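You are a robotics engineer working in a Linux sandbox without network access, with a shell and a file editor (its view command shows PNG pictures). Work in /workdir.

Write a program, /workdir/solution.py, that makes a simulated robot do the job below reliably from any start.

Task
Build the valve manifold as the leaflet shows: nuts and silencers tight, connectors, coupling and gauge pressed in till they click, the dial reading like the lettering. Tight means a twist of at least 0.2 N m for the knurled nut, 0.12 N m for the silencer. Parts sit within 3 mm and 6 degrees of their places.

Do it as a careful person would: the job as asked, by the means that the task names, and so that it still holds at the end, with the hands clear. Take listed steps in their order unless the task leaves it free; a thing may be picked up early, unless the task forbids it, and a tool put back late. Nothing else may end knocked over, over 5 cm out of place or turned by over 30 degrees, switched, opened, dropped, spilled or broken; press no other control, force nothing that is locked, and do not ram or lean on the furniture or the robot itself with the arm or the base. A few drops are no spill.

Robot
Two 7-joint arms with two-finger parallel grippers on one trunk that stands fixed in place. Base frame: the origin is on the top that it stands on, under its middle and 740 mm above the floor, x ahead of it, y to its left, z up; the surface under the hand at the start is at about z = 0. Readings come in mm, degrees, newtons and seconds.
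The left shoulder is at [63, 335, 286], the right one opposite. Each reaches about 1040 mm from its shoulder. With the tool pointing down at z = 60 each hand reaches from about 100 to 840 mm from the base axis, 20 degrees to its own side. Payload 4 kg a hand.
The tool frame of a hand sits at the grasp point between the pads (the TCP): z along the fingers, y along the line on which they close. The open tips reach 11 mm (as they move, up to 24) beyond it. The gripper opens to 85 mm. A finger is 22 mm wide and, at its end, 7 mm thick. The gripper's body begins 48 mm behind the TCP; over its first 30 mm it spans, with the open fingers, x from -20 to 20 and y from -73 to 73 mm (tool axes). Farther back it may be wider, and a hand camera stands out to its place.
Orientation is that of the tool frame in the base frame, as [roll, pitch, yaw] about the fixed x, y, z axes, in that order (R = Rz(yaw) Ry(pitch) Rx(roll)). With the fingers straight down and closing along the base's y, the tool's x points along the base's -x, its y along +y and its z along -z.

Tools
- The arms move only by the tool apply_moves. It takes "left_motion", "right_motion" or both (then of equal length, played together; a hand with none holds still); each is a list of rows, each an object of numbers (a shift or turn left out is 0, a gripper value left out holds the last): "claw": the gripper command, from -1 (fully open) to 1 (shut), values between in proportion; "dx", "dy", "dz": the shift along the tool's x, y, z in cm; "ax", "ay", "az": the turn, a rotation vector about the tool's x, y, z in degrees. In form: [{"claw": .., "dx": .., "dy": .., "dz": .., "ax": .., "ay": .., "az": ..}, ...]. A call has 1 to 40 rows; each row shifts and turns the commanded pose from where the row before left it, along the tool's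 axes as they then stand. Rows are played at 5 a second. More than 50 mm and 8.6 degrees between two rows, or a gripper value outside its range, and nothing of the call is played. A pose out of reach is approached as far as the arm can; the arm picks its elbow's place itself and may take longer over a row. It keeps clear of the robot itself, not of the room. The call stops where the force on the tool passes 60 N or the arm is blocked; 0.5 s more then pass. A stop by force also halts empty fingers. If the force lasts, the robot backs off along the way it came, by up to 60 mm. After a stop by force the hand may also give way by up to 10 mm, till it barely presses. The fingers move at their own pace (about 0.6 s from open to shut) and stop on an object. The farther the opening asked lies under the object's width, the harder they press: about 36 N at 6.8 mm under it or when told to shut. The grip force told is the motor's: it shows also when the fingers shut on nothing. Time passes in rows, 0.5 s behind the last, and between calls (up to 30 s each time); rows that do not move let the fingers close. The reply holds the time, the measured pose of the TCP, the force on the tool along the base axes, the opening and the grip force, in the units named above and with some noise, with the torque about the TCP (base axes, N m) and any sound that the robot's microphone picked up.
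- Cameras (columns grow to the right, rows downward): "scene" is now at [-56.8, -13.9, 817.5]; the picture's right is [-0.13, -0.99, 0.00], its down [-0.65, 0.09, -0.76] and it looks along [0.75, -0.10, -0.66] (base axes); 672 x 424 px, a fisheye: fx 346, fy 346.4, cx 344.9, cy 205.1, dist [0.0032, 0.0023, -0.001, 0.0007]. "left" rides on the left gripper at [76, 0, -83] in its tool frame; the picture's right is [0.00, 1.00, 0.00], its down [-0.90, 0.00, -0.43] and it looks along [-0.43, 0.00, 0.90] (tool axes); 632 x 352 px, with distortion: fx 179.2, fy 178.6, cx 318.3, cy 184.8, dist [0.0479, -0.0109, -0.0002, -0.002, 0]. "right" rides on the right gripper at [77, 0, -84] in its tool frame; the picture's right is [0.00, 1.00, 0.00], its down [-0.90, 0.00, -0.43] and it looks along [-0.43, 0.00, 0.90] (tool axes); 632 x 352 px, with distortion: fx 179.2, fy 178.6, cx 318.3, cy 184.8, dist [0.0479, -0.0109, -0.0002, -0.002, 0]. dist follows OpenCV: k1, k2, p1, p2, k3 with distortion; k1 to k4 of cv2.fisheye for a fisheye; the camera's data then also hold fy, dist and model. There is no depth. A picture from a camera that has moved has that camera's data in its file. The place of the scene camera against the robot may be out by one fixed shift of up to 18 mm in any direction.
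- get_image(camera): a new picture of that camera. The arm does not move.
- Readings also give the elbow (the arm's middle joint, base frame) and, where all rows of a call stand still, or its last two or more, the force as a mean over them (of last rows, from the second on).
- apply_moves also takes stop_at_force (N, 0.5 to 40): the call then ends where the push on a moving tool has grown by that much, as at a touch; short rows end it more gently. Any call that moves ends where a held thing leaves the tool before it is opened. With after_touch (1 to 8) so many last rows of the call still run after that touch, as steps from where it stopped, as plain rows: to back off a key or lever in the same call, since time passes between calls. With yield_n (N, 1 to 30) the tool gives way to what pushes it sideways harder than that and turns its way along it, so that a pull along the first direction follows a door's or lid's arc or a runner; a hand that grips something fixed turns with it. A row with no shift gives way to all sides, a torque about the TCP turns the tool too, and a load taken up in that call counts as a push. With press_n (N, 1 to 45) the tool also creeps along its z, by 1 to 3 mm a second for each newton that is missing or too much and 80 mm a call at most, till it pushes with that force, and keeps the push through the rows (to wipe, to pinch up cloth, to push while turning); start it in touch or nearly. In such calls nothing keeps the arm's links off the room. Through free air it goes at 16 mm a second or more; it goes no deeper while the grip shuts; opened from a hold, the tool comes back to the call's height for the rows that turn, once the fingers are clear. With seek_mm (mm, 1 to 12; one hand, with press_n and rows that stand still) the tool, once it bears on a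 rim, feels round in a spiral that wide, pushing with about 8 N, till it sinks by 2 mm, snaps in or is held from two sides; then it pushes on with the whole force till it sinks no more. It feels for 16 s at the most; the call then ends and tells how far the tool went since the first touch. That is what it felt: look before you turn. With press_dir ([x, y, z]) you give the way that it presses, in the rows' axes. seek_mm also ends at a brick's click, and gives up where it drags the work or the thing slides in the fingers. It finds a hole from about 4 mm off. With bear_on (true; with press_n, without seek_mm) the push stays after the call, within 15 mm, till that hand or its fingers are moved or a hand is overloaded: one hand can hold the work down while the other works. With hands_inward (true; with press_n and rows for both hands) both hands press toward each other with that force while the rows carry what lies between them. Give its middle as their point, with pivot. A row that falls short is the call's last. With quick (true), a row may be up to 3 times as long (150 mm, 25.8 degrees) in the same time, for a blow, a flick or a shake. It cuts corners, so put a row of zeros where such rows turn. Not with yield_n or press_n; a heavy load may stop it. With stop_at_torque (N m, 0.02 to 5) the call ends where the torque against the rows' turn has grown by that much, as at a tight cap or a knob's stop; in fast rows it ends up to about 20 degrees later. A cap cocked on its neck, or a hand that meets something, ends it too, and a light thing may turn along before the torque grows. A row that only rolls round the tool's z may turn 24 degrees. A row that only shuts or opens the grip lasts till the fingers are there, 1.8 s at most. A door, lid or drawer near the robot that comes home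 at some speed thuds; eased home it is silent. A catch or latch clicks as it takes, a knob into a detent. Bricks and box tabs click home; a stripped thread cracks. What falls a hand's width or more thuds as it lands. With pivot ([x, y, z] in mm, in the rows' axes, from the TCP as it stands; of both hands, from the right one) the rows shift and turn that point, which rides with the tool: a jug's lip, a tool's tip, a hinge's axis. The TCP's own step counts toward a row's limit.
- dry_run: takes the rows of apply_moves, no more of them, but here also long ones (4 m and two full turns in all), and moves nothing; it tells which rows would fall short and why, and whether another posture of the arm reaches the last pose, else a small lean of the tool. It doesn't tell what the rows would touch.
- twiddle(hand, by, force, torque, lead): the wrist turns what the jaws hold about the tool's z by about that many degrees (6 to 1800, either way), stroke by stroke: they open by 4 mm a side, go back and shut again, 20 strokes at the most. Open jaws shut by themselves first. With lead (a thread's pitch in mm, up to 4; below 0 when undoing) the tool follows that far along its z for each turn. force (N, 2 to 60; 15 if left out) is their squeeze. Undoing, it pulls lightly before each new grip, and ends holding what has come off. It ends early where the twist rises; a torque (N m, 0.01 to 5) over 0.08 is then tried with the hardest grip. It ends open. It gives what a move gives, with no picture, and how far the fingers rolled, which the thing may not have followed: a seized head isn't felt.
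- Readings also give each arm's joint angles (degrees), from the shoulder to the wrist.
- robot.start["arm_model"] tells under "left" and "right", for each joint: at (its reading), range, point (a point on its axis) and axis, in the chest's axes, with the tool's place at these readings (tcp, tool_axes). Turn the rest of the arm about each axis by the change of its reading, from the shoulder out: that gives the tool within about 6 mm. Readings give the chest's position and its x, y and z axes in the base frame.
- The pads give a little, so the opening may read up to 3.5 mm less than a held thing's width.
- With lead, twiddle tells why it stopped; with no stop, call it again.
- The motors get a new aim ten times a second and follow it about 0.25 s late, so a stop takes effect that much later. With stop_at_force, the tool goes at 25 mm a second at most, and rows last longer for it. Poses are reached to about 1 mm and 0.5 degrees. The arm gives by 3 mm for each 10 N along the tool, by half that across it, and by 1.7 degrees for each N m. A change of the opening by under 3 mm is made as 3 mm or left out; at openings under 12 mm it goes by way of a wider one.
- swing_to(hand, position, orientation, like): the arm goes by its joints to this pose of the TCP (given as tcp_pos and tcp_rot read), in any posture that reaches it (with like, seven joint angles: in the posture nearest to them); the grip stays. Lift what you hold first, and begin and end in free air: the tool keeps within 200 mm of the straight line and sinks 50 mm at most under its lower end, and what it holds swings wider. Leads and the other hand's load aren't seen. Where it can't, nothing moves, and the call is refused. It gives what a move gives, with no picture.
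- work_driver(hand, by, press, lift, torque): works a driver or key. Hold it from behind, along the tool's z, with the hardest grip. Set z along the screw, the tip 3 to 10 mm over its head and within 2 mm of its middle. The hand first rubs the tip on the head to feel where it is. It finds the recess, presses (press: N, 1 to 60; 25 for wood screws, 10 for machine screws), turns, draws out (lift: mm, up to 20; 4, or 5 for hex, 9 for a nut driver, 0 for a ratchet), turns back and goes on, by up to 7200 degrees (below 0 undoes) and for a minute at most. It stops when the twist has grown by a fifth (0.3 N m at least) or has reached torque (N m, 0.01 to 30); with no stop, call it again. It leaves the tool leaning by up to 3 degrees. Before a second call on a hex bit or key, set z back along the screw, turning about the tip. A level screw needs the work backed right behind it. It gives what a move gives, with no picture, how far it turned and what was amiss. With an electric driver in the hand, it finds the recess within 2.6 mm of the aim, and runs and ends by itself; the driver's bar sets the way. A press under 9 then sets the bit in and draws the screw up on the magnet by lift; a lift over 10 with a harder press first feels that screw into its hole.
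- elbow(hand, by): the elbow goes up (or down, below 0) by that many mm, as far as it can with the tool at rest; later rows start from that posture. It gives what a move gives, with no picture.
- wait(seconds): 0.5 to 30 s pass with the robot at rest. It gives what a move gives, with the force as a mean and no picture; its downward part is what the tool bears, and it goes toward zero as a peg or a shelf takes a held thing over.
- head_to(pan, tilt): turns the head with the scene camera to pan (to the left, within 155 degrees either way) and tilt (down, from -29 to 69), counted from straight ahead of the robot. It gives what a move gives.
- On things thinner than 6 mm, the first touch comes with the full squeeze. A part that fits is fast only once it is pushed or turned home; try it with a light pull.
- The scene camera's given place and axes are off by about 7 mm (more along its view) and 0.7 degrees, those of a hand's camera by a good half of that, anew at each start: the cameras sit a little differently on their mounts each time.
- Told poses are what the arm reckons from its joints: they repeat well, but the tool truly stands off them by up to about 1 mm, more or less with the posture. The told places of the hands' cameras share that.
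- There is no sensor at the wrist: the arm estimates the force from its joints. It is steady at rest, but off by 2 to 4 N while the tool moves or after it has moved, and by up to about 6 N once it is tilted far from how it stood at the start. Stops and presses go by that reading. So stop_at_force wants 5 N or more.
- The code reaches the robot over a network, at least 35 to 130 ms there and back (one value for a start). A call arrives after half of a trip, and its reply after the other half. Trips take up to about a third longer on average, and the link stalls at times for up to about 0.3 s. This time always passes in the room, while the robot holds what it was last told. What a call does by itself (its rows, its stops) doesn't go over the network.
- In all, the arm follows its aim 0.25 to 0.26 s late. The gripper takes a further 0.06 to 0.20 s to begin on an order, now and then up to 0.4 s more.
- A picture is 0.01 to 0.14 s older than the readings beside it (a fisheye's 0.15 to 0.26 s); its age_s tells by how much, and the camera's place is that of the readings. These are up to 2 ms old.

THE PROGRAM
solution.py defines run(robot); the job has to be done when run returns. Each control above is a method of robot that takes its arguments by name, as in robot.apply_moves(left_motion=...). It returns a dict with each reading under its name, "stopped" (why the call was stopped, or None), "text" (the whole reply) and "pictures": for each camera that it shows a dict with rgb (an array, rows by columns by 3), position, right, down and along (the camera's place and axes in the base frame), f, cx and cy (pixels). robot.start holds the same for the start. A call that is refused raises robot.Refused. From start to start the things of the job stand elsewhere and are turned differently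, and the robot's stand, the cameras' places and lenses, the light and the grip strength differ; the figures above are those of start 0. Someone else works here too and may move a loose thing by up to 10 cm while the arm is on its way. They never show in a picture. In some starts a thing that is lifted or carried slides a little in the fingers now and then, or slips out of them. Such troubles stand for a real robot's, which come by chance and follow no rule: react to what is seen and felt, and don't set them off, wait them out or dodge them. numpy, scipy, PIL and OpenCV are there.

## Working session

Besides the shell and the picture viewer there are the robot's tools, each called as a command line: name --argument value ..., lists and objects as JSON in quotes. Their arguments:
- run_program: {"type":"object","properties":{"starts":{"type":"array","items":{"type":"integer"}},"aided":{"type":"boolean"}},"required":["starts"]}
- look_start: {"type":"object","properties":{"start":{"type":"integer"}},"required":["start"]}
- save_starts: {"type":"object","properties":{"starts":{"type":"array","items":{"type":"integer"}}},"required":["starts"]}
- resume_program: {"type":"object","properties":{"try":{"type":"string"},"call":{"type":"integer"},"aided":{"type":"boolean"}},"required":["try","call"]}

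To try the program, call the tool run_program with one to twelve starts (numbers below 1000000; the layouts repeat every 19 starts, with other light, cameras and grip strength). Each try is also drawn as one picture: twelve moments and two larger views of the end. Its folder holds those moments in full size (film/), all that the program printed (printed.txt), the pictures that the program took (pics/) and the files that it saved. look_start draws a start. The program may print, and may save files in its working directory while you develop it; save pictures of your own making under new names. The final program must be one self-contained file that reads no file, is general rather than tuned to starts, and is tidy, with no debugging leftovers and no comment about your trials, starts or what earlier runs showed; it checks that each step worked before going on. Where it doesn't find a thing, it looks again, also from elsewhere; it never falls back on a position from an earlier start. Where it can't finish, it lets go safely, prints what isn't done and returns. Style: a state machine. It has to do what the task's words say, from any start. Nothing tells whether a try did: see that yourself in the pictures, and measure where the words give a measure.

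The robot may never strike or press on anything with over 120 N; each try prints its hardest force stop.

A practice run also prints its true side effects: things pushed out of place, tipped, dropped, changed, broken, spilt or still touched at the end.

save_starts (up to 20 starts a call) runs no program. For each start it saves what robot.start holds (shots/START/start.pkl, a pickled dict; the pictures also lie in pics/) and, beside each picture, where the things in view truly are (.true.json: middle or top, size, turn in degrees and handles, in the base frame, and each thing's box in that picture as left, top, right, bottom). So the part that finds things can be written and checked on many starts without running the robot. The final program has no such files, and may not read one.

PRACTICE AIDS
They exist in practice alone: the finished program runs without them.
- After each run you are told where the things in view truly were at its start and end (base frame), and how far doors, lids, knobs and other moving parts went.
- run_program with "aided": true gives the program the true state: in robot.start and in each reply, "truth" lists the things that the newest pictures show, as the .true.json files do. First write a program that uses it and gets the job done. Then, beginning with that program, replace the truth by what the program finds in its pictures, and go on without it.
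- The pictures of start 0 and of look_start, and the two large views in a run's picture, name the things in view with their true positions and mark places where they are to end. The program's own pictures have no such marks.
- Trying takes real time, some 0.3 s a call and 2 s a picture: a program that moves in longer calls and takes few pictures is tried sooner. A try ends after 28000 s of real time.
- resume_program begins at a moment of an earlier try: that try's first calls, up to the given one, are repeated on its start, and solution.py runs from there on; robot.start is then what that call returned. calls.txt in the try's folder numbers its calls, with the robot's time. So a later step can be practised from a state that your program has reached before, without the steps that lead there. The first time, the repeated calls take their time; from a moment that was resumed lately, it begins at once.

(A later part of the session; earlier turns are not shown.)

```bash
cd /workdir && cat src/g_plan.py src/g_sight.py src/h_bench.py
```

```text
# ---------------------------------------------------------------------------
# Free space: postures, views and ways through the air
# ---------------------------------------------------------------------------

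SAFE_LEVEL, ROOM, STROKE_STEP, FULL_STROKE = 122., 3.5, 12, 168
VIEW_LEANS = ((0, 10), (0, 25), (15, 20), (30, 15), (-20, 10), (-35, 5), (-30, 20))


def down(yaw=0., pitch=0.):
    """The fingers pointing down, leaning toward the yaw by the pitch; the camera is on the other side."""
    return turn(2, yaw) @ turn(1, 180 - pitch)


def as_balls(points, radius=0.):
    return np.c_[points, np.full(len(points), radius)]


def travel(a, b):
    return float(np.abs(a - b).max())


def along_pads(tool):
    """Directions in which a hand can leave what lies between its pads, the steepest first."""
    steepest = unit(UP - tool[2, 1] * tool[:3, 1])
    return [steepest, unit(steepest - tool[:3, 2]), -tool[:3, 2]]


class Way:
    """From a tool pose along a direction to a bend, and on to a top where the hand is over everything."""

    def __init__(self, direction, bend, top, joints):
        self.direction, self.bend, self.top, self.joints = direction, bend, top, joints


class Obstacles:
    """The table with the robot's trunk and some bodies on it."""

    def __init__(self, bodies):
        self.bodies = list(bodies) + [(TRUNK, HERE)]
        self.frames = [inverse(T) for _, T in self.bodies]
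        self.middles = np.array([carry(T, shape.middle) for shape, T in self.bodies])
        self.radii = np.array([shape.radius for shape, _ in self.bodies])

    def clearance(self, balls, limit, floor=0.):
        """Least distance from the balls to the bodies and to a level, up to the limit."""
        centres, radii = balls[:, :3], balls[:, 3]
        least = min(limit, (centres[:, 2] - radii).min() - floor)
        boxed = np.clip(self.middles, centres.min(0), centres.max(0))
        for i in np.flatnonzero(np.linalg.norm(boxed - self.middles, axis=1) < self.radii + radii.max() + limit):
            shape, local = self.bodies[i][0], carry(self.frames[i], centres)
            near = np.maximum(shape.low - local, local - shape.high).max(1) - radii < least
            if near.any():
                least = min(least, (shape.distance(local[near]) - radii[near]).min())
        return least

    def level(self, point):
        """Height of the plate or tray under a point, else that of the table."""
        above = vec(point[0], point[1], 500)
        drops = [shape.solids[0].entry(carry(T, above), -UP[None])[0]
                 for (shape, _), T in zip(self.bodies, self.frames) if shape in WORK]
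        return 500 - min(drops + [500.])


class Space(Obstacles):
    """What one arm has to keep clear of."""

    def __init__(self, arm, bodies, other_arm, joints, refused=()):
        super().__init__(bodies)
        self.arm, self.other_arm, self.joints, self.refused = arm, other_arm, joints, refused

    def arm_clearance(self, joints, load=None, limit=60., floor=0.):
        """Clearance of links and hand, and of the balls of a load (tool frame), along a list of postures."""
        balls = []
        for q in joints:
            T = forward(self.arm, q)[2]
            balls += [link_balls(self.arm, q)[2:], hand_balls(T)]
            if load is not None:
                balls.append(np.c_[carry(T, load[:, :3]), load[:, 3]])
        balls = np.concatenate(balls)
        apart = np.linalg.norm(balls[:, None, :3] - self.other_arm[:, :3], axis=2) - balls[:, 3:] - self.other_arm[:, 3]
        return min(self.clearance(balls, limit, floor), apart.min() - 15)

    def postures(self, poses, margin=8., load=None):
        """Joint angles for tool poses that follow one another, or None."""
        if any(arm == self.arm and (np.array(gap(T, P)) < (12, 8)).all() for arm, P in self.refused for T in poses):
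            return None
        for swivel in (0, 25, -25, 50, -50):
            joints = [joints_for(self.arm, T, swivel) for T in poses]
            if any(q is None for q in joints) or max(travel(q, joints[0]) for q in joints) > 100:
                continue
            if self.arm_clearance(joints, load, margin) >= margin:
                return joints
        return None

    def room(self, tool, width, lift=ROOM):
        """The room about the fingers; when lifted, that at their sides."""
        return self.clearance(as_balls(carry(tool, finger_points(round(width))) + lift * UP), ROOM)

    def way(self, tool, points, directions, depth, lowest=np.inf):
        """The way along the first of the directions in which the points come free."""
        balls = hand_balls(tool)
        least = self.clearance(as_balls(points), 1.) - .7
        lowest = min(lowest, points[:, 2].min(), (balls[:, 2] - balls[:, 3]).min())
        inward = unit((SHOULDERS[self.arm] - tool[:3, 3]) * (1, 1, 0))
        for direction, pull in itertools.product(directions, (0, 45)):
            bend = max(45., depth + 12) * direction
            top = bend + max(SAFE_LEVEL - lowest - bend[2], 0.) * UP + pull * inward
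            shifts = [k * direction for k in (4, 10, 18, 30, 45)] + [(2 * bend + top) / 3, (bend + 2 * top) / 3]
            if all(self.clearance(as_balls(points + by), least) >= least for by in shifts):
                joints = self.postures([tool, moved(tool, bend), moved(tool, top)])
                if joints:
                    return Way(direction, moved(tool, bend), moved(tool, top), joints[-1])
        return None

    def free_arc(self, tool, width):
        """How far the tool can roll back and on."""
        arc = [0, 0]
        for end, step in ((1, STROKE_STEP), (0, -STROKE_STEP)):
            while arc[1] - arc[0] < FULL_STROKE and (end or arc[1] >= 48):
                rolls = [tool @ turn(2, arc[end] + k * step) for k in (0, 1)]
                if self.room(rolls[1], width) < ROOM or not self.postures(rolls):
                    break
                arc[end] += step
        return arc

    def viewpoint(self, target, distance, load, margin, unlike=(), obliquity=10.):
        """A tool pose, with its joints, whose camera sees the target: near the present one, unlike some others."""
        options = []
        for yaw, (pitch, slant) in itertools.product(range(0, 360, 30), VIEW_LEANS):
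            T = down(yaw, pitch)
            eye = target - distance * (T @ turn(1, -slant))[:3, 2]
            T = moved(T, eye - T[:3, :3] @ CAMERA)
            joints = joints_for(self.arm, T)
            if joints is not None:
                cost = travel(joints, self.joints) + 2 * abs(pitch) + 4 * abs(abs(pitch + slant) - obliquity)
                cost += sum(max(0., 130 - gap(T, P)[1]) ** 2 / 25 for P in unlike)
                options.append((cost, len(options), T, eye))
        for _, _, T, eye in sorted(options):
            joints = self.postures([T], margin, load)
            if joints and not hidden(eye, target[None], self.bodies, 110.)[0]:
                return T, joints[0]
        return None

    def route(self, goal, load, margin):
        """Postures between which the joints can turn evenly, from the present one to the goal; or None."""
        start = self.joints
        floor = SAFE_LEVEL - 20 - margin
        margin = self.arm_clearance([start, goal], load, margin, floor) - 3

        @functools.lru_cache(maxsize=None)
        def free(a, b):
            steps = np.linspace(a, b, 2 + int(travel(vec(*a), vec(*b)) / 2.5))
            return self.arm_clearance(steps, load, margin, floor) >= margin

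        def raised(joints, by):
            return joints_for(self.arm, moved(forward(self.arm, joints)[2], (0, 0, by)))

        def detours():
            yield []
            middle = (start + goal) / 2
            for by in (50, 110, 190):
                yield from ([raised(middle, by)], [raised(start, by)], [raised(goal, by)],
                            [raised(start, by), raised(goal, by)])
            for reach, height in itertools.product((400, 300), (330, 420, 250)):
                drawn_in = [self.drawn_in(q, reach, height) for q in (start, middle, goal)]
                yield from (drawn_in[1:2], drawn_in[::2], [raised(start, 80)] + drawn_in[::2] + [raised(goal, 80)])

        for stations in detours():
            if all(q is not None for q in stations):
                path = [tuple(q) for q in [start] + stations + [goal]]
                if all(free(a, b) for a, b in zip(path, path[1:])):
                    return stations + [goal]
        return None

    def drawn_in(self, joints, reach, height):
        """The hand pointing down near its shoulder, in the direction in which the wrist lies at these joints."""
        x, y, _ = forward(self.arm, joints)[1] - SHOULDERS[self.arm]
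        near = self.outward(math.degrees(math.atan2(y, x)), reach, height)
        return None if near is None else np.r_[near[:6], joints[6]]

    def outward(self, azimuth, reach, height):
        place = SHOULDERS[self.arm] * (1, 1, 0) + carry(turn(2, azimuth), (reach, 0, height))
        return joints_for(self.arm, moved(down(azimuth + 180), place))


# ---------------------------------------------------------------------------
# Recognising a part
# ---------------------------------------------------------------------------

CUBE = np.array(list(itertools.product((-1., 1.), repeat=3)))
NEEDLE_YAW = 225.


def on_level(mm, degrees):
    """The expected error of a pose that can only shift and turn on its level."""
    return mm, mm, .05, .02, .02, degrees


def anyhow(mm, degrees):
    return mm, mm, mm, degrees, degrees, degrees


class Sighting:
    """A pose of a part, with how well the colours (about -3 to 3) and the edges (0 to 1) bear it out."""

    def __init__(self, T, colour, match, merit):
        self.pose, self.colour, self.match, self.merit = T, colour, match, merit
        self.score = colour + 5 * match
        self.is_sure = colour > -.6 and match > .35 and self.score > 2.6


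class Spot:
    """The pictures that show a place among known bodies, for judging which part lies there and how."""

    def __init__(self, kind, point, views, bodies):
        self.kind, self.point, self.bodies, self.obstacles = kind, point, bodies, Obstacles(bodies)
        probes = point + 9 * CUBE + (0, 0, 4)
        views = [view for view in views if view.within(view.project(point[None]), 8)[0]
                 and hidden(view.eye, probes, bodies + view.hands()).mean() < .7]
        self.views = sorted(views, key=lambda view: np.linalg.norm(view.eye - point))[:4]
        around = point + (kind.shape.radius + 36) * CUBE
        self.backdrops = [Backdrop(view, bodies, around, telling=kind.telling) for view in self.views]
        scales = [view.focal[0] / np.linalg.norm(view.eye - point) for view in self.views]
        self.size = max(kind.shape.skin[2].sum() / 4 * np.square(scales).sum(), 1.)

    def merit(self, T):
        """Evidence of the colours, less a penalty if the part would float or sink into something."""
        touch = self.obstacles.clearance(as_balls(carry(T, self.kind.shape.points)), 10.)
        return support(self.backdrops, self.kind.shape, T)[0] / self.size - .15 * max(abs(touch) - 1.5, 0.)

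    def judge(self, T, sigma, reaches=(4, 3, 2.5, 2, 1.5, 1.5)):
        fit, = refine([Fit(self.kind.shape, T, sigma)], self.views, self.bodies, reaches)
        total, count = support(self.backdrops, self.kind.shape, fit.pose)
        match = fit.match * min(fit.seen / 25, 1.)
        return Sighting(fit.pose, total / max(count, self.size / 4), match, self.merit(fit.pose) + match)

    def identify(self):
        """The likeliest pose: at rest on the table or a fixture, or leaning."""
        shape, guesses = self.kind.shape, []
        for level in {0., self.obstacles.level(self.point)}:
            for poses in self.kind.ways_to_lie(12, level):
                poses = [moved(T, (*self.point[:2], 0)) for T in poses]
                guesses += best_poses(self.backdrops, shape, poses, 16, 2)[:3]
        guesses.sort(key=lambda T: -self.merit(T))
        found = sorted((self.judge(T, on_level(3, 8)) for T in guesses[:8]), key=lambda sighting: -sighting.merit)
        if found[0].merit > .3:
            other = [s for s in found if angle_between(s.pose[2, :3], found[0].pose[2, :3]) > 20][:1]
            found += [self.judge(climb(self.merit, s.pose, shape.middle, ((2.5, 10), (1.2, 5))), anyhow(2, 6))
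                      for s in found[:1] + other if s.merit > found[0].merit - .6]
        return max(found, key=lambda sighting: sighting.merit + .25 * self.kind.rests_at(sighting.pose))


def needle_turn(views, poses):
    """How far a gauge is turned from the pose that it has in each view, by its needle; None if that isn't seen."""
    angles, radii = np.radians(np.arange(0, 360, 1.)), np.arange(3., 11.5, .5)[:, None]
    profile = np.zeros(360)
    for view, T in zip(views, poses):
        if unit(view.eye - carry(T, (0, 0, DIAL))) @ T[:3, 2] > .55:
            points = carry(T, np.stack(np.broadcast_arrays(radii * np.cos(angles), radii * np.sin(angles), DIAL), -1))
            tones = sample(view.tones, view.project(points))[..., 1:].mean(-1)
            profile += np.percentile(np.median(tones, axis=1, keepdims=True) - tones, 25, axis=0)
    if profile.max() < .25:
        return None
    near = (profile.argmax() + np.arange(-15, 16))
    weights = np.maximum(profile[near % 360] - profile.max() / 2, 0)
    return wrap(near @ weights / weights.sum() - NEEDLE_YAW)


# ---------------------------------------------------------------------------
# What is known of the bench
# ---------------------------------------------------------------------------

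GOOD_MATCH, FAIR_MATCH = .72, .45
NAMES = {PLATE: 'manifold plate', VALVE_TRAY: 'tray of valve parts', FITTING_TRAY: 'tray of fittings',
         LEAFLET: 'leaflet'}
APRONS = {fixture: Shape([block(x, y, (-1, 0), 'wood')], spacing=50) for fixture, x, y in (
    (PLATE, (-155, 155), (-80, 80)), (LEAFLET, (-250, 250), (-40, 0)),
    (VALVE_TRAY, (-102, 102), (-142, 142)), (FITTING_TRAY, (-102, 102), (-142, 142)))}


class Part:
    """A part in a pocket or on a seat, with its pose on that fixture; or a loose one, with its pose in the room."""

    def __init__(self, kind, place, local):
        self.kind, self.place, self.local, self.base = kind, place, local, place and place.base
        self.is_home, self.is_examined, self.turned = False, place is not None, 0.


class Bench:
    def __init__(self):
        self.places, self.parts, self.last_seen = {}, [], None

    def pose(self, thing):
        """The pose of a part or a place in the room."""
        return thing.local if thing.base is None else self.places[thing.base] @ thing.local

    def bodies(self, *but):
        """Every known thing as (shape, pose), but for some parts, or some fixtures with what is on them."""
        parts = [p for p in self.parts if p not in but and p.base in (None, *self.places)
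                 and (p.base is None or p.base not in but)]
        return ([(shape, T) for shape, T in self.places.items() if shape not in but]
                + [(part.kind.shape, self.pose(part)) for part in parts])

    def add(self, kind, T, place=None):
        self.parts.append(Part(kind, place, None))
        self.correct(self.parts[-1], T)
        return self.parts[-1]

    def correct(self, part, T):
        part.local = T if part.base is None else inverse(self.places[part.base]) @ T

    def lose(self, part):
        self.last_seen = carry(self.pose(part), part.kind.shape.middle)
        self.parts.remove(part)

    def missing(self):
        """A kind for each part whose place isn't known."""
        return [kind for kind in KINDS for _ in kind.seats[sum(part.kind is kind for part in self.parts):]]

    def open_seats(self, kind):
        return [seat for seat in kind.seats if not any(part.place is seat and part.is_home for part in self.parts)]

    def is_free(self, place):
        return all(part.place is not place for part in self.parts)

    def outfit(self, fixture):
        """A fixture and the parts on it, as bodies in its own frame."""
        return [(fixture, HERE)] + [(part.kind.shape, part.local) for part in self.parts if part.base is fixture]

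    def refit(self, fixture, views):
        """Corrects a fixture's place by some millimetres; tells how well its edges match."""
        fit = Fit(joined(self.outfit(fixture), 3.5), self.places[fixture], on_level(3, 1.5))
        self.places[fixture] = refine([fit], views, self.bodies(fixture), (5, 4, 3, 2, 1.5, 1.5))[0].pose
        return fit.match

    def seek_fixture(self, fixture, views, poses, half, step):
        """Finds a fixture within a half width of the poses; tells how well its edges match."""
        others, outfit = self.bodies(fixture), self.outfit(fixture)
        setting = joined(outfit + [(APRONS[fixture], HERE)], max(fixture.spacing, 7))
        backdrops = [Backdrop(view, others, table='any', telling=('red', 'blue')) for view in views]
        shape, fits = joined(outfit, max(fixture.spacing / 2, 3.5)), []
        for T in best_poses(backdrops, setting, poses, half, step)[:2] + poses * (len(poses) == 1):
            fits += refine([Fit(shape, T, on_level(20, 6))], views, others, (10, 8, 6, 4, 3, 2, 2))
        fit = max(fits, key=lambda fit: fit.match)
        if fixture is not LEAFLET and any(gap(T, poses[0])[1] > 170 for T in poses):
            turned_round, = refine([Fit(shape, fit.pose @ turn(2, 180), on_level(5, 2))], views, others, (3, 2, 2))
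            fit = max(fit, turned_round, key=lambda fit: fit.match)
        self.places[fixture] = fit.pose
        return fit.match

    def calibrate(self, views):
        """Corrects a hand camera's mount and the plate's place from pictures of the plate; gives those that agree."""
        shape, others = joined(self.outfit(PLATE), 3.5), self.bodies(PLATE)
        for half in (24, 8):
            start, sightings = self.places[PLATE], {}
            for view in views:
                if self.seek_fixture(PLATE, [view], [start], half, 4) > GOOD_MATCH:
                    sightings[view] = self.places[PLATE]
                self.places[PLATE] = start
            if len(sightings) < 2:
                return []
            fit = Fit(shape, next(iter(sightings.values())), on_level(10, 3))
            fit_mount(list(sightings), fit, list(sightings.values()), others)
            self.places[PLATE] = fit.pose
        return [view for view in sightings
                if refine([Fit(shape, fit.pose, on_level(.1, .1))], [view], others, [1.5])[0].match > GOOD_MATCH]

    def adjust(self, views):
        """Corrects a hand camera's mount along with the places of all the fixtures that the pictures show well."""
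        fits = {f: Fit(joined(self.outfit(f), 3.5), self.places[f], on_level(3, 1)) for f in WORK}
        fits = {f: fit for f, fit in fits.items() if refine([fit], views, self.bodies(f))[0].match > .6}
        refine(list(fits.values()), views, self.bodies(*fits), (3, 3, 2, 2, 1.5, 1.5), [views[0].camera])
        self.places.update({f: fit.pose for f, fit in fits.items()})

    def seek_wall(self, views):
        """Finds the wall where the table ends behind the leaflet."""
        backdrops = [Backdrop(view, self.bodies(WALL), table='any') for view in views]
        x, y = np.meshgrid(np.arange(-500, 1100, 10.), np.arange(150, 450, 4.))
        lines = []
        for angle in range(-12, 13):
            T = self.places[LEAFLET] @ turn(2, angle)
            points, steps = carry(T, np.stack([x, y, 0 * x], -1)), 0
            for backdrop in backdrops:
                seen = backdrop.evidence('wood', points) != 0
                wood = sample(shades(backdrop.view), backdrop.view.project(points)) @ vec(1, 0, .25)
                steps += np.where(seen[:-4] & seen[4:], np.clip(wood[:-4] - wood[4:], -.3, .3), 0).sum(1)
            lines.append((steps.max(), angle, T @ shift(y=y[steps.argmax() + 2, 0])))
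        self.places[WALL] = max(lines)[2]
```

```bash
cd /workdir && cat src/i_planner.py src/j_pilot.py
```

```text
# ---------------------------------------------------------------------------
# Holds, and the choice of one that serves to take a part up and to put it down
# ---------------------------------------------------------------------------

OPENINGS = ((14, 0), (10, 6), (7, 14))
DEPTHS = (-7, -4, -1.5, .5, 2.5, 4.5, 6.5, 8.5, 10.5, 13, 16)
SIDESTEPS = (0, 3.5, -3.5, 7, -7, 10, -10)
ARM_CHANGE = 30.


class Hold:
    """The tool's pose in a part's frame; a straight hold has the tool's z down the part's axis."""

    def __init__(self, shape, tool, width, cost=0., is_straight=False):
        self.shape, self.tool, self.width, self.cost, self.is_straight = shape, tool, width, cost, is_straight
        self.lean = math.degrees(math.acos(min(max(-tool[2, 2], -1.), 1.)))

    def is_possible(self):
        return self.shape.distance(carry(self.tool, finger_points(round(self.width + 8)))).min() > 1

    def at(self, tool):
        """The same grip with the tool elsewhere on the part."""
        off_axis = math.hypot(*carry(tool, (0, 0, tip_reach(self.width) - 4))[:2])
        is_straight = self.is_straight and off_axis < 2.5 and abs(tool[2, 2]) > .99
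        return Hold(self.shape, tool, self.width, self.cost, is_straight)

    def load(self):
        """Balls, in the tool frame, that hold the fingers and the part."""
        part = [(*carry(inverse(self.tool), solid.middle), .8 * solid.radius) for solid in self.shape.solids]
        return np.r_[finger_balls(round(self.width)), part]


@functools.lru_cache(maxsize=None)
def holds_of(kind):
    holds = []
    for grip in kind.grips:
        axis, middle = np.eye(3)[grip.axis], (grip.low + grip.high) / 2
        face = np.array(list(itertools.product(np.linspace(-.47, .47, 11), repeat=3))) * (grip.high - grip.low)
        face = np.unique(face * (1 - axis), axis=0)
        angles = range(0, 360, 15)
        if kind.is_round:
            angles = [0] if grip.axis == 2 else [*range(0, 181, 15), 4]
        options = []
        for sign, angle in itertools.product((1, -1), angles):
            z = rotation(angle * axis) @ (RIGHT if grip.axis == 2 else BOTTOM)
            R = np.c_[np.cross(sign * axis, z), sign * axis, z]
            x, _, along = (face @ R).T
            for side, tip in itertools.product(SIDESTEPS, along.max() - vec(*DEPTHS)):
                covered = (np.abs(x - side) < PAD_HALF - 1.5) & (along < tip - .5) & (along > tip - PAD_LENGTH + 4)
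                if covered.any():
                    lever = np.linalg.norm(middle + face[covered].mean(0) - kind.shape.middle)
                    cost = grip.cost + .5 * abs(side) + .4 * lever + 25 * (angle == 4)
                    cost += 2 * max(along[covered].min() + 6 - tip, 0)
                    tool = pose(middle + R @ vec(side, 0, tip - tip_reach(grip.width)), R)
                    options.append((covered.mean(), tool, cost, grip.axis != 2 and angle < 5 and side == 0))
        most = max(share for share, *_ in options)
        holds += [Hold(kind.shape, tool, grip.width, cost + 30 * (1 - share / most), is_straight)
                  for share, tool, cost, is_straight in options if share > .25 * most]
    return holds


class Stance:
    """A hold at a pose of the part, with the ways for the empty and the loaded hand and the free roll of the tool."""

    def __init__(self, place, T, hold, opening, empty, loaded, arc):
        self.place, self.pose, self.hold, self.tool = place, T, hold, T @ hold.tool
        self.opening, self.empty, self.loaded, self.arc = opening, empty, loaded, arc


class Stances:
    """A table of costs for holds at options (place, pose, cost); guessed at first, and worked out on demand."""

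    def __init__(self, space, holds, options, turning=False):
        self.space, self.holds, self.options, self.turning, self.known = space, holds, options, turning, {}
        tools = np.array([T for _, T, _ in options]) @ np.array([hold.tool for hold in holds])[:, None]
        lean = np.degrees(np.arccos(np.clip(-tools[..., 2, 2], -1, 1)))
        slant = np.degrees(np.arcsin(np.minimum(np.abs(tools[..., 2, 1]), 1)))
        reach = np.linalg.norm(tools[..., :3, 3] - WRIST * tools[..., :3, 2] - SHOULDERS[space.arm], axis=-1)
        width, tip = np.array([[hold.width, tip_reach(hold.width)] for hold in holds]).T[..., None]
        lowest = (tools[..., 2, 3] + tip * tools[..., 2, 2] - PAD_HALF * np.abs(tools[..., 2, 0])
                  - (width / 2 + 7) * np.abs(tools[..., 2, 1]))
        lowest -= [space.level(T[:3, 3]) if place.depth else 0. for place, T, _ in options]
        costs = (.2 * lean + .5 * np.maximum(lean - 45, 0) + slant + .15 * np.maximum(np.abs(reach - 480) - 180, 0)
                 + [cost for _, _, cost in options])
        self.costs = np.where((lean < 69) & (slant < 31) & (reach > 251) & (reach < 727) & (lowest > 0), costs, np.inf)

    def settle(self, h):
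        """The cost and the stance for the cheapest option of a hold; None if it has just turned out impossible."""
        k = self.costs[h].argmin()
        if (h, k) not in self.known:
            cost, self.known[h, k] = self.examine(self.holds[h], *self.options[k][:2])
            self.costs[h, k] += cost
        return self.known[h, k] and (self.costs[h, k], self.known[h, k])

    def examine(self, hold, place, T):
        tool, space, impossible = T @ hold.tool, self.space, (np.inf, None)
        under = space.room(tool, hold.width, 0.) if joints_for(space.arm, tool) is not None else 0.
        joints = under > (1.8 if self.turning else .3) and hold.is_possible and space.postures([tool])
        if not joints:
            return impossible
        cost, opening = min((cost + 10 * (ROOM - room), hold.width + play) if room > .4 else (np.inf, 0)
                            for play, cost in OPENINGS if hold.width + play < FULL_OPENING
                            for room in [space.room(tool, hold.width + play)])
        if not opening or space.room(tool, opening, 0.) < .2:
            return impossible
        arc = space.free_arc(tool, hold.width + 8) if self.turning else (0, FULL_STROKE)
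        if arc[1] < 48:
            return impossible
        directions = along_pads(tool)
        fingers, part = carry(tool, finger_points(round(hold.width))), carry(T, hold.shape.points)
        empty = space.way(tool, carry(tool, finger_points(round(opening))), directions, 0.)
        if place.depth:
            loaded = empty and space.way(tool, fingers, [UP], place.depth, part[:, 2].min())
        else:
            loaded = empty and space.way(tool, np.r_[fingers, part], [UP] + directions, 0.)
        if not loaded:
            return impossible
        cost += 3 * max(2.5 - under, 0) + .8 * (25 - space.arm_clearance(joints, limit=25.))
        cost += (FULL_STROKE - arc[1] + arc[0]) / 6 + 10 * sum(1 - way.direction[2] for way in (empty, loaded))
        return cost + .02 * travel(empty.joints, space.joints), Stance(place, T, hold, opening, empty, loaded, arc)


def cheapest(tables, limit=np.inf):
    """The cost of the best hold that serves in all the tables, and its stance in each; None if over the limit."""
    own = np.array([hold.cost for hold in tables[0].holds])
    best, patience, totals = None, 6000, own + sum(table.costs.min(1) for table in tables)
    while patience and totals.min() < limit:
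        h = totals.argmin()
        settled = list(itertools.takewhile(bool, (table.settle(h) for table in tables)))
        totals[h] = own[h] + sum(table.costs[h].min() for table in tables)
        if len(settled) == len(tables):
            costs, stances = zip(*settled)
            if own[h] + sum(costs) < limit:
                limit, patience = own[h] + sum(costs), min(patience, 30 if tables[-1].turning else 150)
                best = (limit, *stances)
        patience -= 1
    return best


class Move:
    """One arm takes a part up at one stance and puts it down at another; with no opening it drags the part."""

    def __init__(self, arm, cost, take, put):
        self.arm, self.cost, self.take, self.put = arm, cost, take, put


class Planner:
    """Plans the next move of a part toward one of the seats. A source is a place with the part's pose there."""

    def __init__(self, bench, spaces, kind, seats):
        self.bench, self.spaces, self.kind, self.seats = bench, spaces, kind, seats

    def best(self, stage, sources, limit=np.inf):
        """The best move of a stage with any arm; the first arm is preferred."""
        move = None
        for extra, arm in zip((0., ARM_CHANGE), self.spaces):
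            plan = stage(self, arm, sources, limit - extra)
            if plan:
                move = Move(arm, plan[0] + extra, *plan[1:])
                limit = move.cost
        return move

    def taking(self, arm, holds, sources, twins=None):
        twins = twins or self.kind.twins
        options = [(place, T @ twin, 10. * (twin[2, 2] < 0)) for place, T in sources for twin in twins]
        return Stances(self.spaces[arm], holds, options)

    def putting(self, arm, holds, places):
        """Stances at the places; a gauge on its seat has to read one way, and a guided part may fall a little."""
        options, kind = [], self.kind
        for place in places:
            rolls = ROLLS if kind.is_round and place not in GAUGES.seats else [HERE]
            drops = (0., 3.5) if place.depth and (place in kind.pockets or kind is SEALS) else [0.]
            options += [(place, moved(self.bench.pose(place), drop * UP) @ roll, 4 * drop)
                        for roll in rolls for drop in drops]
        turning = bool(kind.thread) and places[0] in kind.seats and holds[0].is_straight
        return Stances(self.spaces[arm], holds, options, turning)

    def seating(self, arm, holds, sources, limit):
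        twins = None
        if self.kind is GAUGES:
            holds, twins = [hold.at(roll @ hold.tool) for hold in holds for roll in ROLLS], [HERE]
        return cheapest([self.taking(arm, holds, sources, twins), self.putting(arm, holds, self.seats)], limit)

    def to_seat(self, arm, sources, limit):
        fastened = self.kind.thread or self.kind.clicks
        return self.seating(arm, [h for h in holds_of(self.kind) if h.is_straight or not fastened], sources, limit)

    def to_seat_leaning(self, arm, sources, limit):
        most = 31 if self.kind.clicks else 61 if self.kind.thread else 0
        holds = [hold for hold in holds_of(self.kind) if not hold.is_straight and hold.lean < most]
        return self.seating(arm, holds, sources, limit) if holds else None

    def in_place(self, arm, sources, limit):
        """A new grip on a part that stands on its seat, for fastening it."""
        place, T = sources[0]
        holds = [hold for hold in holds_of(self.kind) if hold.is_straight or self.kind.clicks and hold.lean < 31]
        if self.kind is GAUGES:
            holds = [hold.at(roll @ hold.tool) for hold in holds for roll in ROLLS]
        plan = cheapest([self.putting(arm, holds, [place])], limit)
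        return plan and (*plan, plan[1])

    def to_pocket(self, arm, sources, limit):
        holds, pockets = holds_of(self.kind), [pocket for pocket in self.kind.pockets if self.is_clear(arm, pocket)]
        if not pockets or sources[0][0] in self.kind.pockets:
            return None
        return cheapest([self.taking(arm, holds, sources), self.putting(arm, holds, pockets)], limit)

    def to_rest(self, arm, sources, limit):
        """To a rest on the table from which the part goes on well."""
        holds, best = holds_of(self.kind), None
        taking = self.taking(arm, holds, sources)
        for up in self.kind.rests if np.isfinite(taking.costs).any() else []:
            rests = self.rests(arm, up)
            for _ in range(4):
                if not rests or not cheapest([taking, self.putting(arm, holds, rests)], limit):
                    break
                onward = [(rest, rest.local) for rest in rests]
                onward = self.best(Planner.to_seat, onward, limit) or self.best(Planner.to_pocket, onward, limit)
                if not onward:
                    break
                plan = cheapest([taking, self.putting(arm, holds, [onward.take.place])], limit - onward.cost)
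                if plan:
                    limit = plan[0] + onward.cost
                    best = (limit, *plan[1:])
                    break
                rests.remove(onward.take.place)
        return best

    def to_the_open(self, arm, sources, limit):
        holds, rests = holds_of(self.kind), [rest for up in self.kind.rests for rest in self.rests(arm, up)]
        rests = [rest for rest in rests if gap(rest.local, sources[0][1])[0] > 60]
        return rests and cheapest([self.taking(arm, holds, sources), self.putting(arm, holds, rests)], limit)

    def by_dragging(self, arm, sources, limit):
        """Shut fingers bear on a part that can't be gripped, and draw it away from what it lies against."""
        (place, T), space, shape = sources[0], self.spaces[arm], self.kind.shape
        skin, points = carry(T, shape.skin[0]), carry(T, shape.points) + ROOM * UP
        top, least = skin[skin[:, 2] > skin[:, 2].max() - 1.5].mean(0), space.clearance(as_balls(points), 1.) - 1
        options = []
        for by in (carry(turn(2, a), (45, 0, 0)) for a in range(0, 360, 20)):
            if all(space.clearance(as_balls(points + share * by), least) >= least for share in (.1, .2, .4, .7, 1)):
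                cost = 3 * (40 - space.clearance(as_balls(points + by), 40., -100.))
                options += [(cost + abs(pitch), by, down(yaw, pitch))
                            for yaw in range(0, 360, 30) for pitch in (0, -15, -30, -45, 15, 30)]
        for cost, by, tool in sorted(options, key=lambda option: option[0]) if not place.depth else []:
            tips = carry(tool, finger_points(0))
            tool = moved(tool, top - tips[tips[:, 2] < tips[:, 2].min() + .5].mean(0))
            if cost < limit and all(space.room(moved(tool, share * by), 0, 0.) > .8 for share in (0, .3, .6, 1)):
                hold, ends = Hold(shape, inverse(T) @ tool, 0.), (tool, moved(tool, by))
                ways = [space.way(end, carry(end, finger_points(0)), along_pads(end), 0.) for end in ends]
                if all(ways) and space.postures(ends):
                    return (cost, *(Stance(place, end @ inverse(hold.tool), hold, 0., way, way, None)
                                    for end, way in zip(ends, ways)))
        return None

    def place_for(self, arm, hold, in_pocket):
        """A stance for a part that is held already: at a seat if that can be, else at a pocket or on the table."""
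        unturned = Hold(hold.shape, hold.tool, hold.width)
        choices = [(hold, self.seats), (unturned, self.seats * (hold.lean < 35 or not self.kind.clicks)),
                   (hold, [pocket for pocket in self.kind.pockets if in_pocket and self.is_clear(arm, pocket)]),
                   (hold, [rest for up in self.kind.rests for rest in self.rests(arm, up)])]
        for held, places in choices[not hold.is_straight:]:
            plan = places and cheapest([self.putting(arm, [held], places)])
            if plan:
                return plan[1]
        return None

    def is_clear(self, arm, place):
        """Whether nothing lies in the way of a part at this place."""
        points = carry(self.bench.pose(place), self.kind.shape.points) + (place.depth + 4) * UP
        return self.bench.is_free(place) and self.spaces[arm].clearance(as_balls(points), 2.) >= 2

    def rests(self, arm, up):
        return [Place(None, moved(self.kind.lying(up, yaw), spot))
                for spot in self.open_spots(arm) for yaw in range(0, 360, 30)]

    def open_spots(self, arm):
        """Points of the table between the fixtures and the robot that have much room around them."""
        corners = [carry(self.bench.places[f], f.corners) for f in (*WORK, LEAFLET)]
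        hull = cv2.convexHull(np.concatenate(corners + [TRUNK.corners])[:, :2].astype(np.float32))
        spots, chosen = [], []
        for x, y in itertools.product(range(0, 800, 20), range(-700, 700, 20)):
            reach = math.hypot(x - SHOULDERS[arm][0], y - SHOULDERS[arm][1])
            if 220 < reach < 640 and cv2.pointPolygonTest(hull, (x, y), True) > 40:
                room = self.spaces[arm].clearance(vec((x, y, 10, 0)), 110., -200.)
                away = np.linalg.norm(self.bench.pose(self.kind.pockets[0])[:2, 3] - (x, y))
                spots.append((room - .05 * abs(reach - 420) - .04 * away, room, vec(x, y, 0)))
        for _, room, spot in sorted(spots, key=lambda spot: -spot[0]):
            if room > 45 and all(np.linalg.norm(spot - other) > 100 for other in chosen):
                chosen.append(spot)
        return chosen[:2]


STAGES = (Planner.to_seat, Planner.to_pocket, Planner.to_seat_leaning, Planner.to_rest, Planner.to_the_open,
          Planner.by_dragging)


# ---------------------------------------------------------------------------
# Moving the acting arm
# ---------------------------------------------------------------------------

class Setback(Exception):
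    """A step hasn't worked."""


def other(arm):
    return ARMS[1 - ARMS.index(arm)]


class Pilot:
    """Takes the acting arm about while the other one waits out of the way."""

    def __init__(self, rig, bench):
        self.rig, self.bench, self.arm = rig, bench, ARMS[0]
        self.margin, self.refused, self.way_out, self.hold = 50., [], [], None

    @property
    def tool(self):
        return self.rig.tool(self.arm)

    def load(self, arm):
        return self.hold.load() if self.hold and arm == self.arm else finger_balls(round(self.rig.width(arm)))

    def space(self, arm, *but):
        """The space of an arm as things stand."""
        return Space(arm, self.bench.bodies(*but), self.rig.limbs(other(arm)), self.rig.joints(arm), self.refused)

    def spaces(self, *but):
        """The acting arm's space, and that of the other one once the acting arm is parked."""
        spaces = {arm: self.space(arm, *but) for arm in (self.arm, other(self.arm))}
        for joints in self.parking(self.arm)[:1]:
            hand = hand_balls(forward(self.arm, joints)[2], FULL_OPENING)
            spaces[other(self.arm)].other_arm = np.r_[link_balls(self.arm, joints), hand]
        return spaces

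    def parking(self, arm):
        """Postures near the shoulder, those farthest from the work first."""
        space = self.space(arm)
        work = np.array([self.bench.places[fixture][:3, 3] for fixture in WORK])
        postures = [space.outward(azimuth, 250, 380) for azimuth in range(-80, 81, 10)]
        postures = [q for q in postures if q is not None and space.arm_clearance([q], finger_balls(85)) > 45]
        return sorted(postures, key=lambda q: -np.linalg.norm(work - forward(arm, q)[1], axis=1).min())

    def park(self, arm):
        for joints in self.parking(arm):
            if travel(joints, self.rig.joints(arm)) < 12:
                return
            if self.space(arm).route(joints, self.load(arm), self.margin):
                return self.go(forward(arm, joints)[2], joints, arm)

    def go(self, T, joints, arm=None):
        """Through free air to a tool pose in a given posture."""
        arm = arm or self.arm
        stations = self.space(arm).route(joints, self.load(arm), self.margin)
        try:
            if stations is None:
                raise Setback('there is no free way')
            for q in stations:
                self.swing(arm, T if q is stations[-1] else forward(arm, q)[2], q)
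        except self.rig.robot.Refused as refusal:
            stations = None
            raise Setback(str(refusal)) from refusal
        finally:
            self.refused += [(arm, T)] * (stations is None)

    def swing(self, arm, T, joints):
        """A swing that is refused is tried in halves."""
        start = self.rig.joints(arm)
        try:
            if not self.rig.swing(arm, T, joints):
                raise Setback(self.rig.readings['stopped'])
        except self.rig.robot.Refused:
            if travel(start, joints) < 30:
                raise
            self.swing(arm, forward(arm, (start + joints) / 2)[2], (start + joints) / 2)
            self.swing(arm, T, joints)

    def straight(self, T, step=25., **guards):
        if not self.rig.move(self.arm, T, step, **guards):
            raise Setback(self.rig.readings['stopped'])

    def feel(self, T, force=7.):
        """Straight toward a pose until the hand touches something; tells how far short it has stopped."""
        direction = unit((T - self.rig.aims[self.arm])[:3, 3])
        self.rig.move(self.arm, T, 4., stop_at_force=force)
        return (T - self.tool)[:3, 3] @ direction

    def true_to(self, T):
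        """The aim that brings the tool to this pose, given by how much it misses its present aim."""
        return moved(T, np.clip((self.rig.aims[self.arm] - self.tool)[:3, 3], -1.5, 1.5))

    def press(self, rows, force, **options):
        """Plays rows while the tool pushes straight down."""
        reply = self.rig.play(self.arm, rows, press_n=force, press_dir=(-self.tool[2, :3]).tolist(), **options)
        self.rig.aims[self.arm] = self.tool
        return reply

    def withdraw(self):
        while self.way_out:
            self.straight(self.way_out.pop(0))

    def look(self):
        self.rig.play(self.arm, [STILL])
        return self.rig.look(self.arm)

    def look_at(self, target, distance, unlike=(), obliquity=10.):
        """A view of the target from a place unlike those of some other views; None if there is no such place."""
        for _ in range(3):
            point = self.space(self.arm).viewpoint(target, distance, self.load(self.arm), self.margin,
                                                   [view.tools[view.camera] for view in unlike], obliquity)
            if point is None:
                break
            known = len(self.refused)
            try:
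                self.go(*point)
                return self.look()
            except Setback:
                if len(self.refused) == known:
                    raise
        return None

    def look_round(self, targets, distance, obliquity=25.):
        """Views of the targets, each from another side."""
        views = []
        for target in targets:
            views += filter(None, [self.look_at(target, distance, views[-3:], obliquity)])
        return views
```

```bash
cd /workdir && cat src/k_scout.py src/xdev.py
```

```text
# ---------------------------------------------------------------------------
# Keeping the bench up to date
# ---------------------------------------------------------------------------

HEAD_POSES = ((-40, 62), (5, 65), (45, 58))


class Scout:
    def __init__(self, pilot):
        self.pilot, self.rig, self.bench, self.calibrated = pilot, pilot.rig, pilot.bench, set()

    def overview(self, fixtures, pan=0.):
        """Finds fixtures anywhere on the table with the head's camera."""
        views, poses = [], [flat_pose(400, 100, yaw) for yaw in range(-180, 180, 6)]
        for turned_by, tilted_by in HEAD_POSES:
            self.rig.call('head_to', pan=turned_by + pan, tilt=tilted_by)
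            self.rig.call('wait', seconds=.5)
            views.append(self.rig.look('scene'))
        for fixture in fixtures:
            if self.bench.seek_fixture(fixture, views, poses, (450, 750), 10) < .3:
                raise Setback(f'the {NAMES[fixture]} is not in sight')
        return views

    def use(self, arm):
        """Makes an arm the acting one; gives the views that its camera's calibration has taken."""
        if arm != self.pilot.arm or not self.calibrated:
            self.pilot.park(other(arm))
            self.pilot.arm = arm
        return [] if arm in self.calibrated else self.calibrate()

    def handiest(self, point):
        """The acting arm, unless a point is far from it and nearer to the other one."""
        arm = self.pilot.arm
        own, others = (np.linalg.norm((point - SHOULDERS[a])[:2]) for a in (arm, other(arm)))
        return other(arm) if own > 680 and others < own else arm

    def calibrate(self):
        pilot, bench, views = self.pilot, self.bench, []
        self.rig.grip(pilot.arm, FULL_OPENING)
        for x, distance, obliquity in ((0, 300, 10), (-70, 240, 30), (70, 240, 10), (0, 240, 30),
                                       (40, 270, 20), (-40, 270, 5)):
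            target = carry(bench.places[PLATE], (x, 0, PLATE_TOP))
            views += filter(None, [pilot.look_at(target, distance, views, obliquity)])
            if len(views) == 1:
                yaws = [a + b for a in (0, 180) for b in range(-9, 10, 3)]
                bench.seek_fixture(PLATE, views, [bench.places[PLATE] @ turn(2, yaw) for yaw in yaws], 110, 5)
            good = bench.calibrate(views) if len(views) >= 4 else []
            if len(good) >= 4 or len(good) == 3 and len(views) > 4:
                if self.calibrated:
                    bench.adjust(good)
                self.calibrated.add(pilot.arm)
                return good
        self.rig.mounts[pilot.arm] = HERE
        raise Setback('the pictures of the plate disagree')

    def track(self, fixture, views):
        """Fits a fixture anew; if it fits badly, it is sought all about its old place."""
        bench, before = self.bench, self.bench.places[fixture]
        match, near = bench.refit(fixture, views), bench.places[fixture]
        if match < GOOD_MATCH or gap(before, near)[0] > 3:
            poses = [before @ turn(2, yaw) for yaw in range(-35, 36, 5)]
            bench.seek_fixture(fixture, views[-1:], poses, 120, 5)
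            wide = bench.refit(fixture, views[-1:])
            if wide < match + .03:
                bench.places[fixture] = near
            match = max(match, wide)
        if match < FAIR_MATCH:
            bench.places[fixture] = before
        return match >= FAIR_MATCH

    def find_again(self, fixture):
        """Looks for a fixture from farther off, and then over the whole table."""
        for attempt in range(2):
            views = self.pilot.look_round([self.bench.places[fixture][:3, 3]], 330, 10)
            if views and self.track(fixture, views):
                return
            if not attempt:
                self.pilot.park(self.pilot.arm)
                self.overview([fixture])
        raise Setback(f'the {NAMES[fixture]} is not in sight')

    def spot(self, kind, T, views, *but):
        return Spot(kind, carry(T, kind.shape.middle), views, self.bench.bodies(*but))

    def standing(self, kind, place, T, views, *but):
        """The best sighting of a part on a place's stud or in its hole, at any height; None if it isn't there."""
        spot = self.spot(kind, T, views, *but)
        heights = np.arange(0, min(place.depth, 16) + 1, 4) if place in kind.seats else [0]
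        sightings = [spot.judge(moved(T, height * UP), (.7, .7, 1.5, 1, 1, 2)) for height in heights if spot.views]
        sightings = [(s.score - .04 * height, s) for s, height in zip(sightings, heights) if s.is_sure]
        return max(sightings, key=lambda pair: pair[0])[1] if sightings else None

    def take_stock(self, views, centre, half, seats=()):
        """Adds the missing parts that the views show: in pockets, on some seats, or lying about the centre."""
        bench = self.bench
        for kind in bench.missing():
            for place in kind.pockets + [seat for seat in seats if seat in kind.seats]:
                if kind in bench.missing() and bench.is_free(place):
                    sighting = self.standing(kind, place, bench.pose(place), views)
                    if sighting:
                        bench.add(kind, sighting.pose, place)
        for level in (0., (TRAY_TOP + PLATE_TOP) / 2):
            self.find_loose(views, vec(*centre[:2], level), half)

    def find_loose(self, views, centre, half):
        bench, found = self.bench, []
        backdrops = [Backdrop(view, bench.bodies()) for view in views if bench.missing()]
        for kind in dict.fromkeys(bench.missing()):
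            poses = [moved(T, centre) for poses in kind.ways_to_lie(45) for T in poses]
            for T in best_places(backdrops, kind.shape, poses, half, 4, bench.missing().count(kind) + 2):
                spot = self.spot(kind, T, views)
                found += [(spot.identify(), kind)] if spot.views else []
        taken = []
        for sighting, kind in sorted(found, key=lambda pair: -pair[0].merit):
            middle = carry(sighting.pose, kind.shape.middle)
            if (sighting.is_sure and sighting.merit > .3 and kind in bench.missing()
                    and all(np.linalg.norm(middle - point) > 22 for point in taken)):
                taken.append(middle)
                bench.add(kind, sighting.pose)

    def locate(self, part):
        """A close look at a loose part from two sides."""
        bench, middle = self.bench, carry(self.bench.pose(part), part.kind.shape.middle)
        self.use(self.handiest(middle))
        self.rig.grip(self.pilot.arm, FULL_OPENING)
        views = self.pilot.look_round([middle] * 2, 220)
        if not views:
            raise Setback(f'there is no view of the {part.kind.name}')
        for fixture in WORK:
            if fixture.distance(carry(inverse(bench.places[fixture]), middle[None]))[0] < 60:
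                self.track(fixture, views)
        bench.lose(part)
        known = len(bench.parts)
        self.take_stock(views, middle, 36, [part.place])
        for found in bench.parts[known:]:
            if found.kind is part.kind:
                found.is_examined, bench.last_seen = True, None

    def search(self, kind, seats):
        """Looks where a part was last seen, at the fixtures, and then all over the table, until one is found."""
        bench, count = self.bench, self.bench.missing().count(kind)
        first = bench.places[kind.pockets[0].base][:3, 3] if bench.last_seen is None else bench.last_seen * (1, 1, 0)
        grid = [vec(x, y, 0) for x in (60, 260, 460, 660) for y in range(-700, 800, 200)]
        grid = [point for point in grid if carry(inverse(bench.places[WALL]), point)[1] < -40]
        targets = [first] + sorted([bench.places[f][:3, 3] for f in WORK] + grid,
                                   key=lambda point: np.linalg.norm(point - first))
        for target in targets:
            self.use(self.handiest(target))
            self.rig.grip(self.pilot.arm, FULL_OPENING)
            views = self.pilot.look_round([target] * 2, 280, 15)
            for fixture in WORK if views else []:
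                if np.linalg.norm(bench.places[fixture][:3, 3] - target) < 220:
                    self.track(fixture, views)
            if views:
                self.take_stock(views, target, 170, seats)
            if bench.missing().count(kind) < count:
                bench.last_seen = None
                return True
        return False

    def measure_hold(self, view, slack):
        """The held part's pose in the tool frame as a view shows it, slid or not; None if it can't be made out."""
        hold, arm = self.pilot.hold, self.pilot.arm
        held, fall = inverse(hold.tool), unit(-view.tools[arm][2, :3] * (1, 0, 1))
        pivot = shift(z=tip_reach(hold.width) - 6)
        backdrop = Backdrop(view, self.bench.bodies(), carry(view.tools[arm] @ held, 60 * CUBE))
        size = max(support([backdrop], hold.shape, view.tools[arm] @ held)[1], 100.)

        def fitted(slid, swung, sigma):
            T = moved(pivot @ turn(1, swung) @ inverse(pivot) @ held, slid * fall)
            fit, = refine([Fit(hold.shape, T, sigma, arm)], [view], (), (4, 3, 2, 2, 1.5, 1.5))
            aside = np.cross(carry(fit.pose, hold.shape.middle) - carry(T, hold.shape.middle), fall)[1]
            doubt = .04 * (slid > 0) + .025 * (aside / slack) ** 2 + .1 * (swung != 0)
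            return fit.match + .25 * support([backdrop], hold.shape, fit.in_room(view))[0] / size - doubt, fit

        fits = [fitted(slid, 0, (slack, 1.2, .6, 1.5, 1.5 * slack, .4)) for slid in (0, 2, 4, 6, 8.5, 11, 14, 17)]
        if max(fit.match for _, fit in fits) < .55:
            fits += [fitted(slid, swung, (2, 1.2, 2, 1.5, 5, .4)) for slid in (0, 5, 11) for swung in (-30, -14, 14, 30)]
        merit, fit = max(fits, key=lambda pair: pair[0])
        self.note = f'{merit:.2f}/{fit.match:.2f} nominal {fits[0][0]:.2f}'
        view.load = [(hold.shape, fit.in_room(view))]
        return fit.pose if merit > .35 else None


import pickle, time, traceback, inspect as _inspect
np.set_printoptions(precision=1, suppress=True, linewidth=200)
SHOTS, EXTRA, _log, JOB = [], {}, [], []
_print = print
def log(*a):
    if not _log: _log.append(open('log.txt', 'w'))
    _log[0].write(' '.join(map(str, a)) + '\n'); _log[0].flush()
def print(*a):
    log('!!', *a); _print(f"t{JOB[0].rig.readings['time']:.0f}", *a)
def desc(T): return f"p{np.round(T[:3,3],1)} yaw{heading(T):.1f} tilt{angle_between(T[:3,2],UP):.1f}"
def _pack(b):
    names = {**NAMES, WALL: 'wall'}
    def pl(p):
        return None if p.place is None else ('seat', p.kind.seats.index(p.place)) if p.place in p.kind.seats else ('pocket', p.kind.pockets.index(p.place))
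    return dict(places={names[f]: T for f, T in b.places.items()}, parts=[(KINDS.index(p.kind), pl(p), p.local, p.is_home) for p in b.parts])
_look = Rig.look
def _kept_look(rig, camera):
    v = _look(rig, camera); j = JOB[0]
    d = {k: x for k, x in rig.readings.items() if k not in ('pictures', 'arm_model', 'text')}
    pic = dict(rig.readings['pictures'][camera]); pic['png'] = cv2.imencode('.png', pic.pop('rgb'))[1]
    h = j.pilot.hold
    d.update(cam=camera, tag=STATE[0], pic=pic, bench=_pack(j.bench), kind=j.kind and KINDS.index(j.kind), hold=h and (h.tool, h.width), mounts=dict(rig.mounts))
    SHOTS.append(d); v.number = len(SHOTS) - 1
    log(f'    look #{v.number} {camera}')
    return v
Rig.look = _kept_look
CALLS, STATE = [0], ['']
_call = Rig.call
def _logged_call(rig, control, **kw):
    CALLS[0] += 1
    try: r = _call(rig, control, **kw)
    except rig.robot.Refused as e:
        log('    REFUSED', control, str(e)[:200]); raise
    arm = kw.get('hand') or ('left' if 'left_motion' in kw else 'right')
    if r.get('stopped') or r.get('heard') or 'press_n' in kw or control == 'twiddle':
        ex = {k: x for k, x in r.items() if k not in rig.robot.start and k not in ('heard', 'stopped', 'text', 'pictures')}
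        log(f"    c{CALLS[0]} {control} {({k: x for k, x in kw.items() if not k.endswith('motion') and k not in ('hand', 'press_dir', 'like', 'position', 'orientation')})} z{r[arm + '_tcp_pos'][2]} F{r[arm + '_wrist_force']} w{r[arm + '_gripper_width']} stop:{str(r.get('stopped'))[:70]} heard:{r.get('heard')} ")
    return r
Rig.call = _logged_call
def dst(s):
    t = s.tool
    return f"lean{angle_between(t[:3,2],-UP):.0f}{'^' if t[2,0]>0 else 'v'} sl{math.degrees(math.asin(abs(t[2,1]))):.0f} op{s.opening-s.hold.width:.0f} arc{s.arc} at{s.pose[:3,3].round()}"
def _state(name):
    f = getattr(Job, name)
    @functools.wraps(f)
    def g(self):
        STATE[0] = name; t = time.process_time()
        log(f"[{self.rig.readings['time']:.0f}s c{CALLS[0]}] {name} {self.kind.name if self.kind else ''} {self.arm}")
        if self.rig.readings['time'] > LIMIT and name == 'choose': return self.finish
        r = f(self)
        if name == 'choose' and r == self.approach:
            m = self.move; p = m.put.place
            log(f"  PLAN {m.arm} c{m.cost:.0f} w{m.take.hold.width:.0f} {'seat' if p in self.kind.seats else 'pocket' if p in self.kind.pockets else 'table'} | {dst(m.take)} | {dst(m.put)} cpu{time.process_time() - t:.0f}")
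        if name == 'inspect':
            for f_, T in self.bench.places.items(): log('  ', NAMES.get(f_, 'wall'), desc(T))
            for p in self.bench.parts[12:]: log('  ', p.kind.name, 'pocket' if p.place else 'loose', desc(self.bench.pose(p)))
            log('   missing', [k.name for k in self.bench.missing()])
        if name == 'verify': log('  ->', 'lost' if self.part not in self.bench.parts else 'HOME' if self.part.is_home else 'standing')
        return r
    setattr(Job, name, g)
for _n in 'survey inspect examine search look_again choose approach grasp lift drag carry rethink insert back_off press tighten release verify recover let_go check_all finish'.split(): _state(_n)
def _after(cls, name, fn):
    f = getattr(cls, name)
    @functools.wraps(f)
    def g(self, *a, **k):
        before = fn(self, a, None, None); r = f(self, *a, **k); fn(self, a, r, [before]); return r
    setattr(cls, name, g)
def _true(pilot, held):
    if held is None: return ''
    T = pilot.tool @ held; m = carry(T, pilot.hold.shape.middle)
    c = [(np.linalg.norm(np.array(t['centre']) - m), n, t) for n, t in enumerate(pilot.rig.readings.get('truth') or []) if 'centre' in t]
    if not c or min(c)[0] > 22: return ''
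    t = min(c)[2]
    return f"TRUE{np.array(t['centre']) - m} tilt {t['tilt']}/{tilt(T):.0f}"
def _fix(name):
    def fn(b, a, r, before):
        if before is None: return b.places.get(a[0])
        d = offset(before[0], b.places[a[0]]) if before[0] is not None else np.zeros(6)
        if len(a) < 3 or len(a[2]) > 1: log(f'    {name} {NAMES[a[0]][-5:]} m{r:.2f} d{d[[0, 1, 5]]}')
    return fn
_after(Bench, 'refit', _fix('refit')); _after(Bench, 'seek_fixture', _fix('seek'))
_after(Bench, 'calibrate', lambda b, a, r, before: before and log(f'    calibrate n{len(r)}', offset(HERE, a[0][0].mounts[a[0][0].camera])))
_after(Bench, 'adjust', lambda b, a, r, before: before and log('    adjust', offset(HERE, a[0][0].mounts[a[0][0].camera])))
_after(Bench, 'add', lambda b, a, r, before: before and log('    add', a[0].name, desc(a[1]), 'placed' if r.place else 'loose'))
_after(Scout, 'measure_hold', lambda s, a, r, before: before and log('    hold', None if r is None else np.r_[(r - inverse(s.pilot.hold.tool))[:3, 3], rotvec(r[:3, :3] @ s.pilot.hold.tool[:3, :3])], getattr(s, 'note', ''), _true(s.pilot, r)))
_after(Scout, 'standing', lambda s, a, r, before: before and STATE[0] in ('verify', 'check_all') and log('    standing', a[0].name, r and f'c{r.colour:.1f} m{r.match:.2f} {offset(a[2], r.pose)}'))
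_after(Spot, 'judge', lambda s, a, r, before: before and _inspect.stack()[2].function == 'sight_part' and log(f'    part c{r.colour:.1f} m{r.match:.2f} {offset(a[0], r.pose)}'))
_after(Spot, 'identify', lambda s, a, r, before: before and r.merit > 0 and log(f'    identify {s.kind.name} c{r.colour:.1f} m{r.match:.2f} M{r.merit:.2f} {desc(r.pose)}'))
_after(Pilot, 'feel', lambda s, a, r, before: before and log(f'    feel short{r:.1f} miss{(s.tool - a[0])[:2, 3]}', f'h{JOB[0].height():.1f}' if s.hold else ''))
_after(Pilot, 'press', lambda s, a, r, before: before and s.hold and log(f'    pressed h{JOB[0].height():.1f} off{(s.tool - JOB[0].goal())[:2, 3]}'))
_after(Rig, 'grip', lambda s, a, r, before: before and a[1] == 0 and log(f'    grip {r}'))
_needle = needle_turn
def needle_turn(views, poses):
    r = _needle(views, poses); log('    needle', r); return r
def run(robot):
    JOB.append(Job(robot))
    try: JOB[0].run()
    except Exception:
        log(traceback.format_exc()); _print(traceback.format_exc()[-900:])
    finally:
        pickle.dump(SHOTS, open('shots.pkl', 'wb')); log('END', JOB[0].rig.readings['time'])
```

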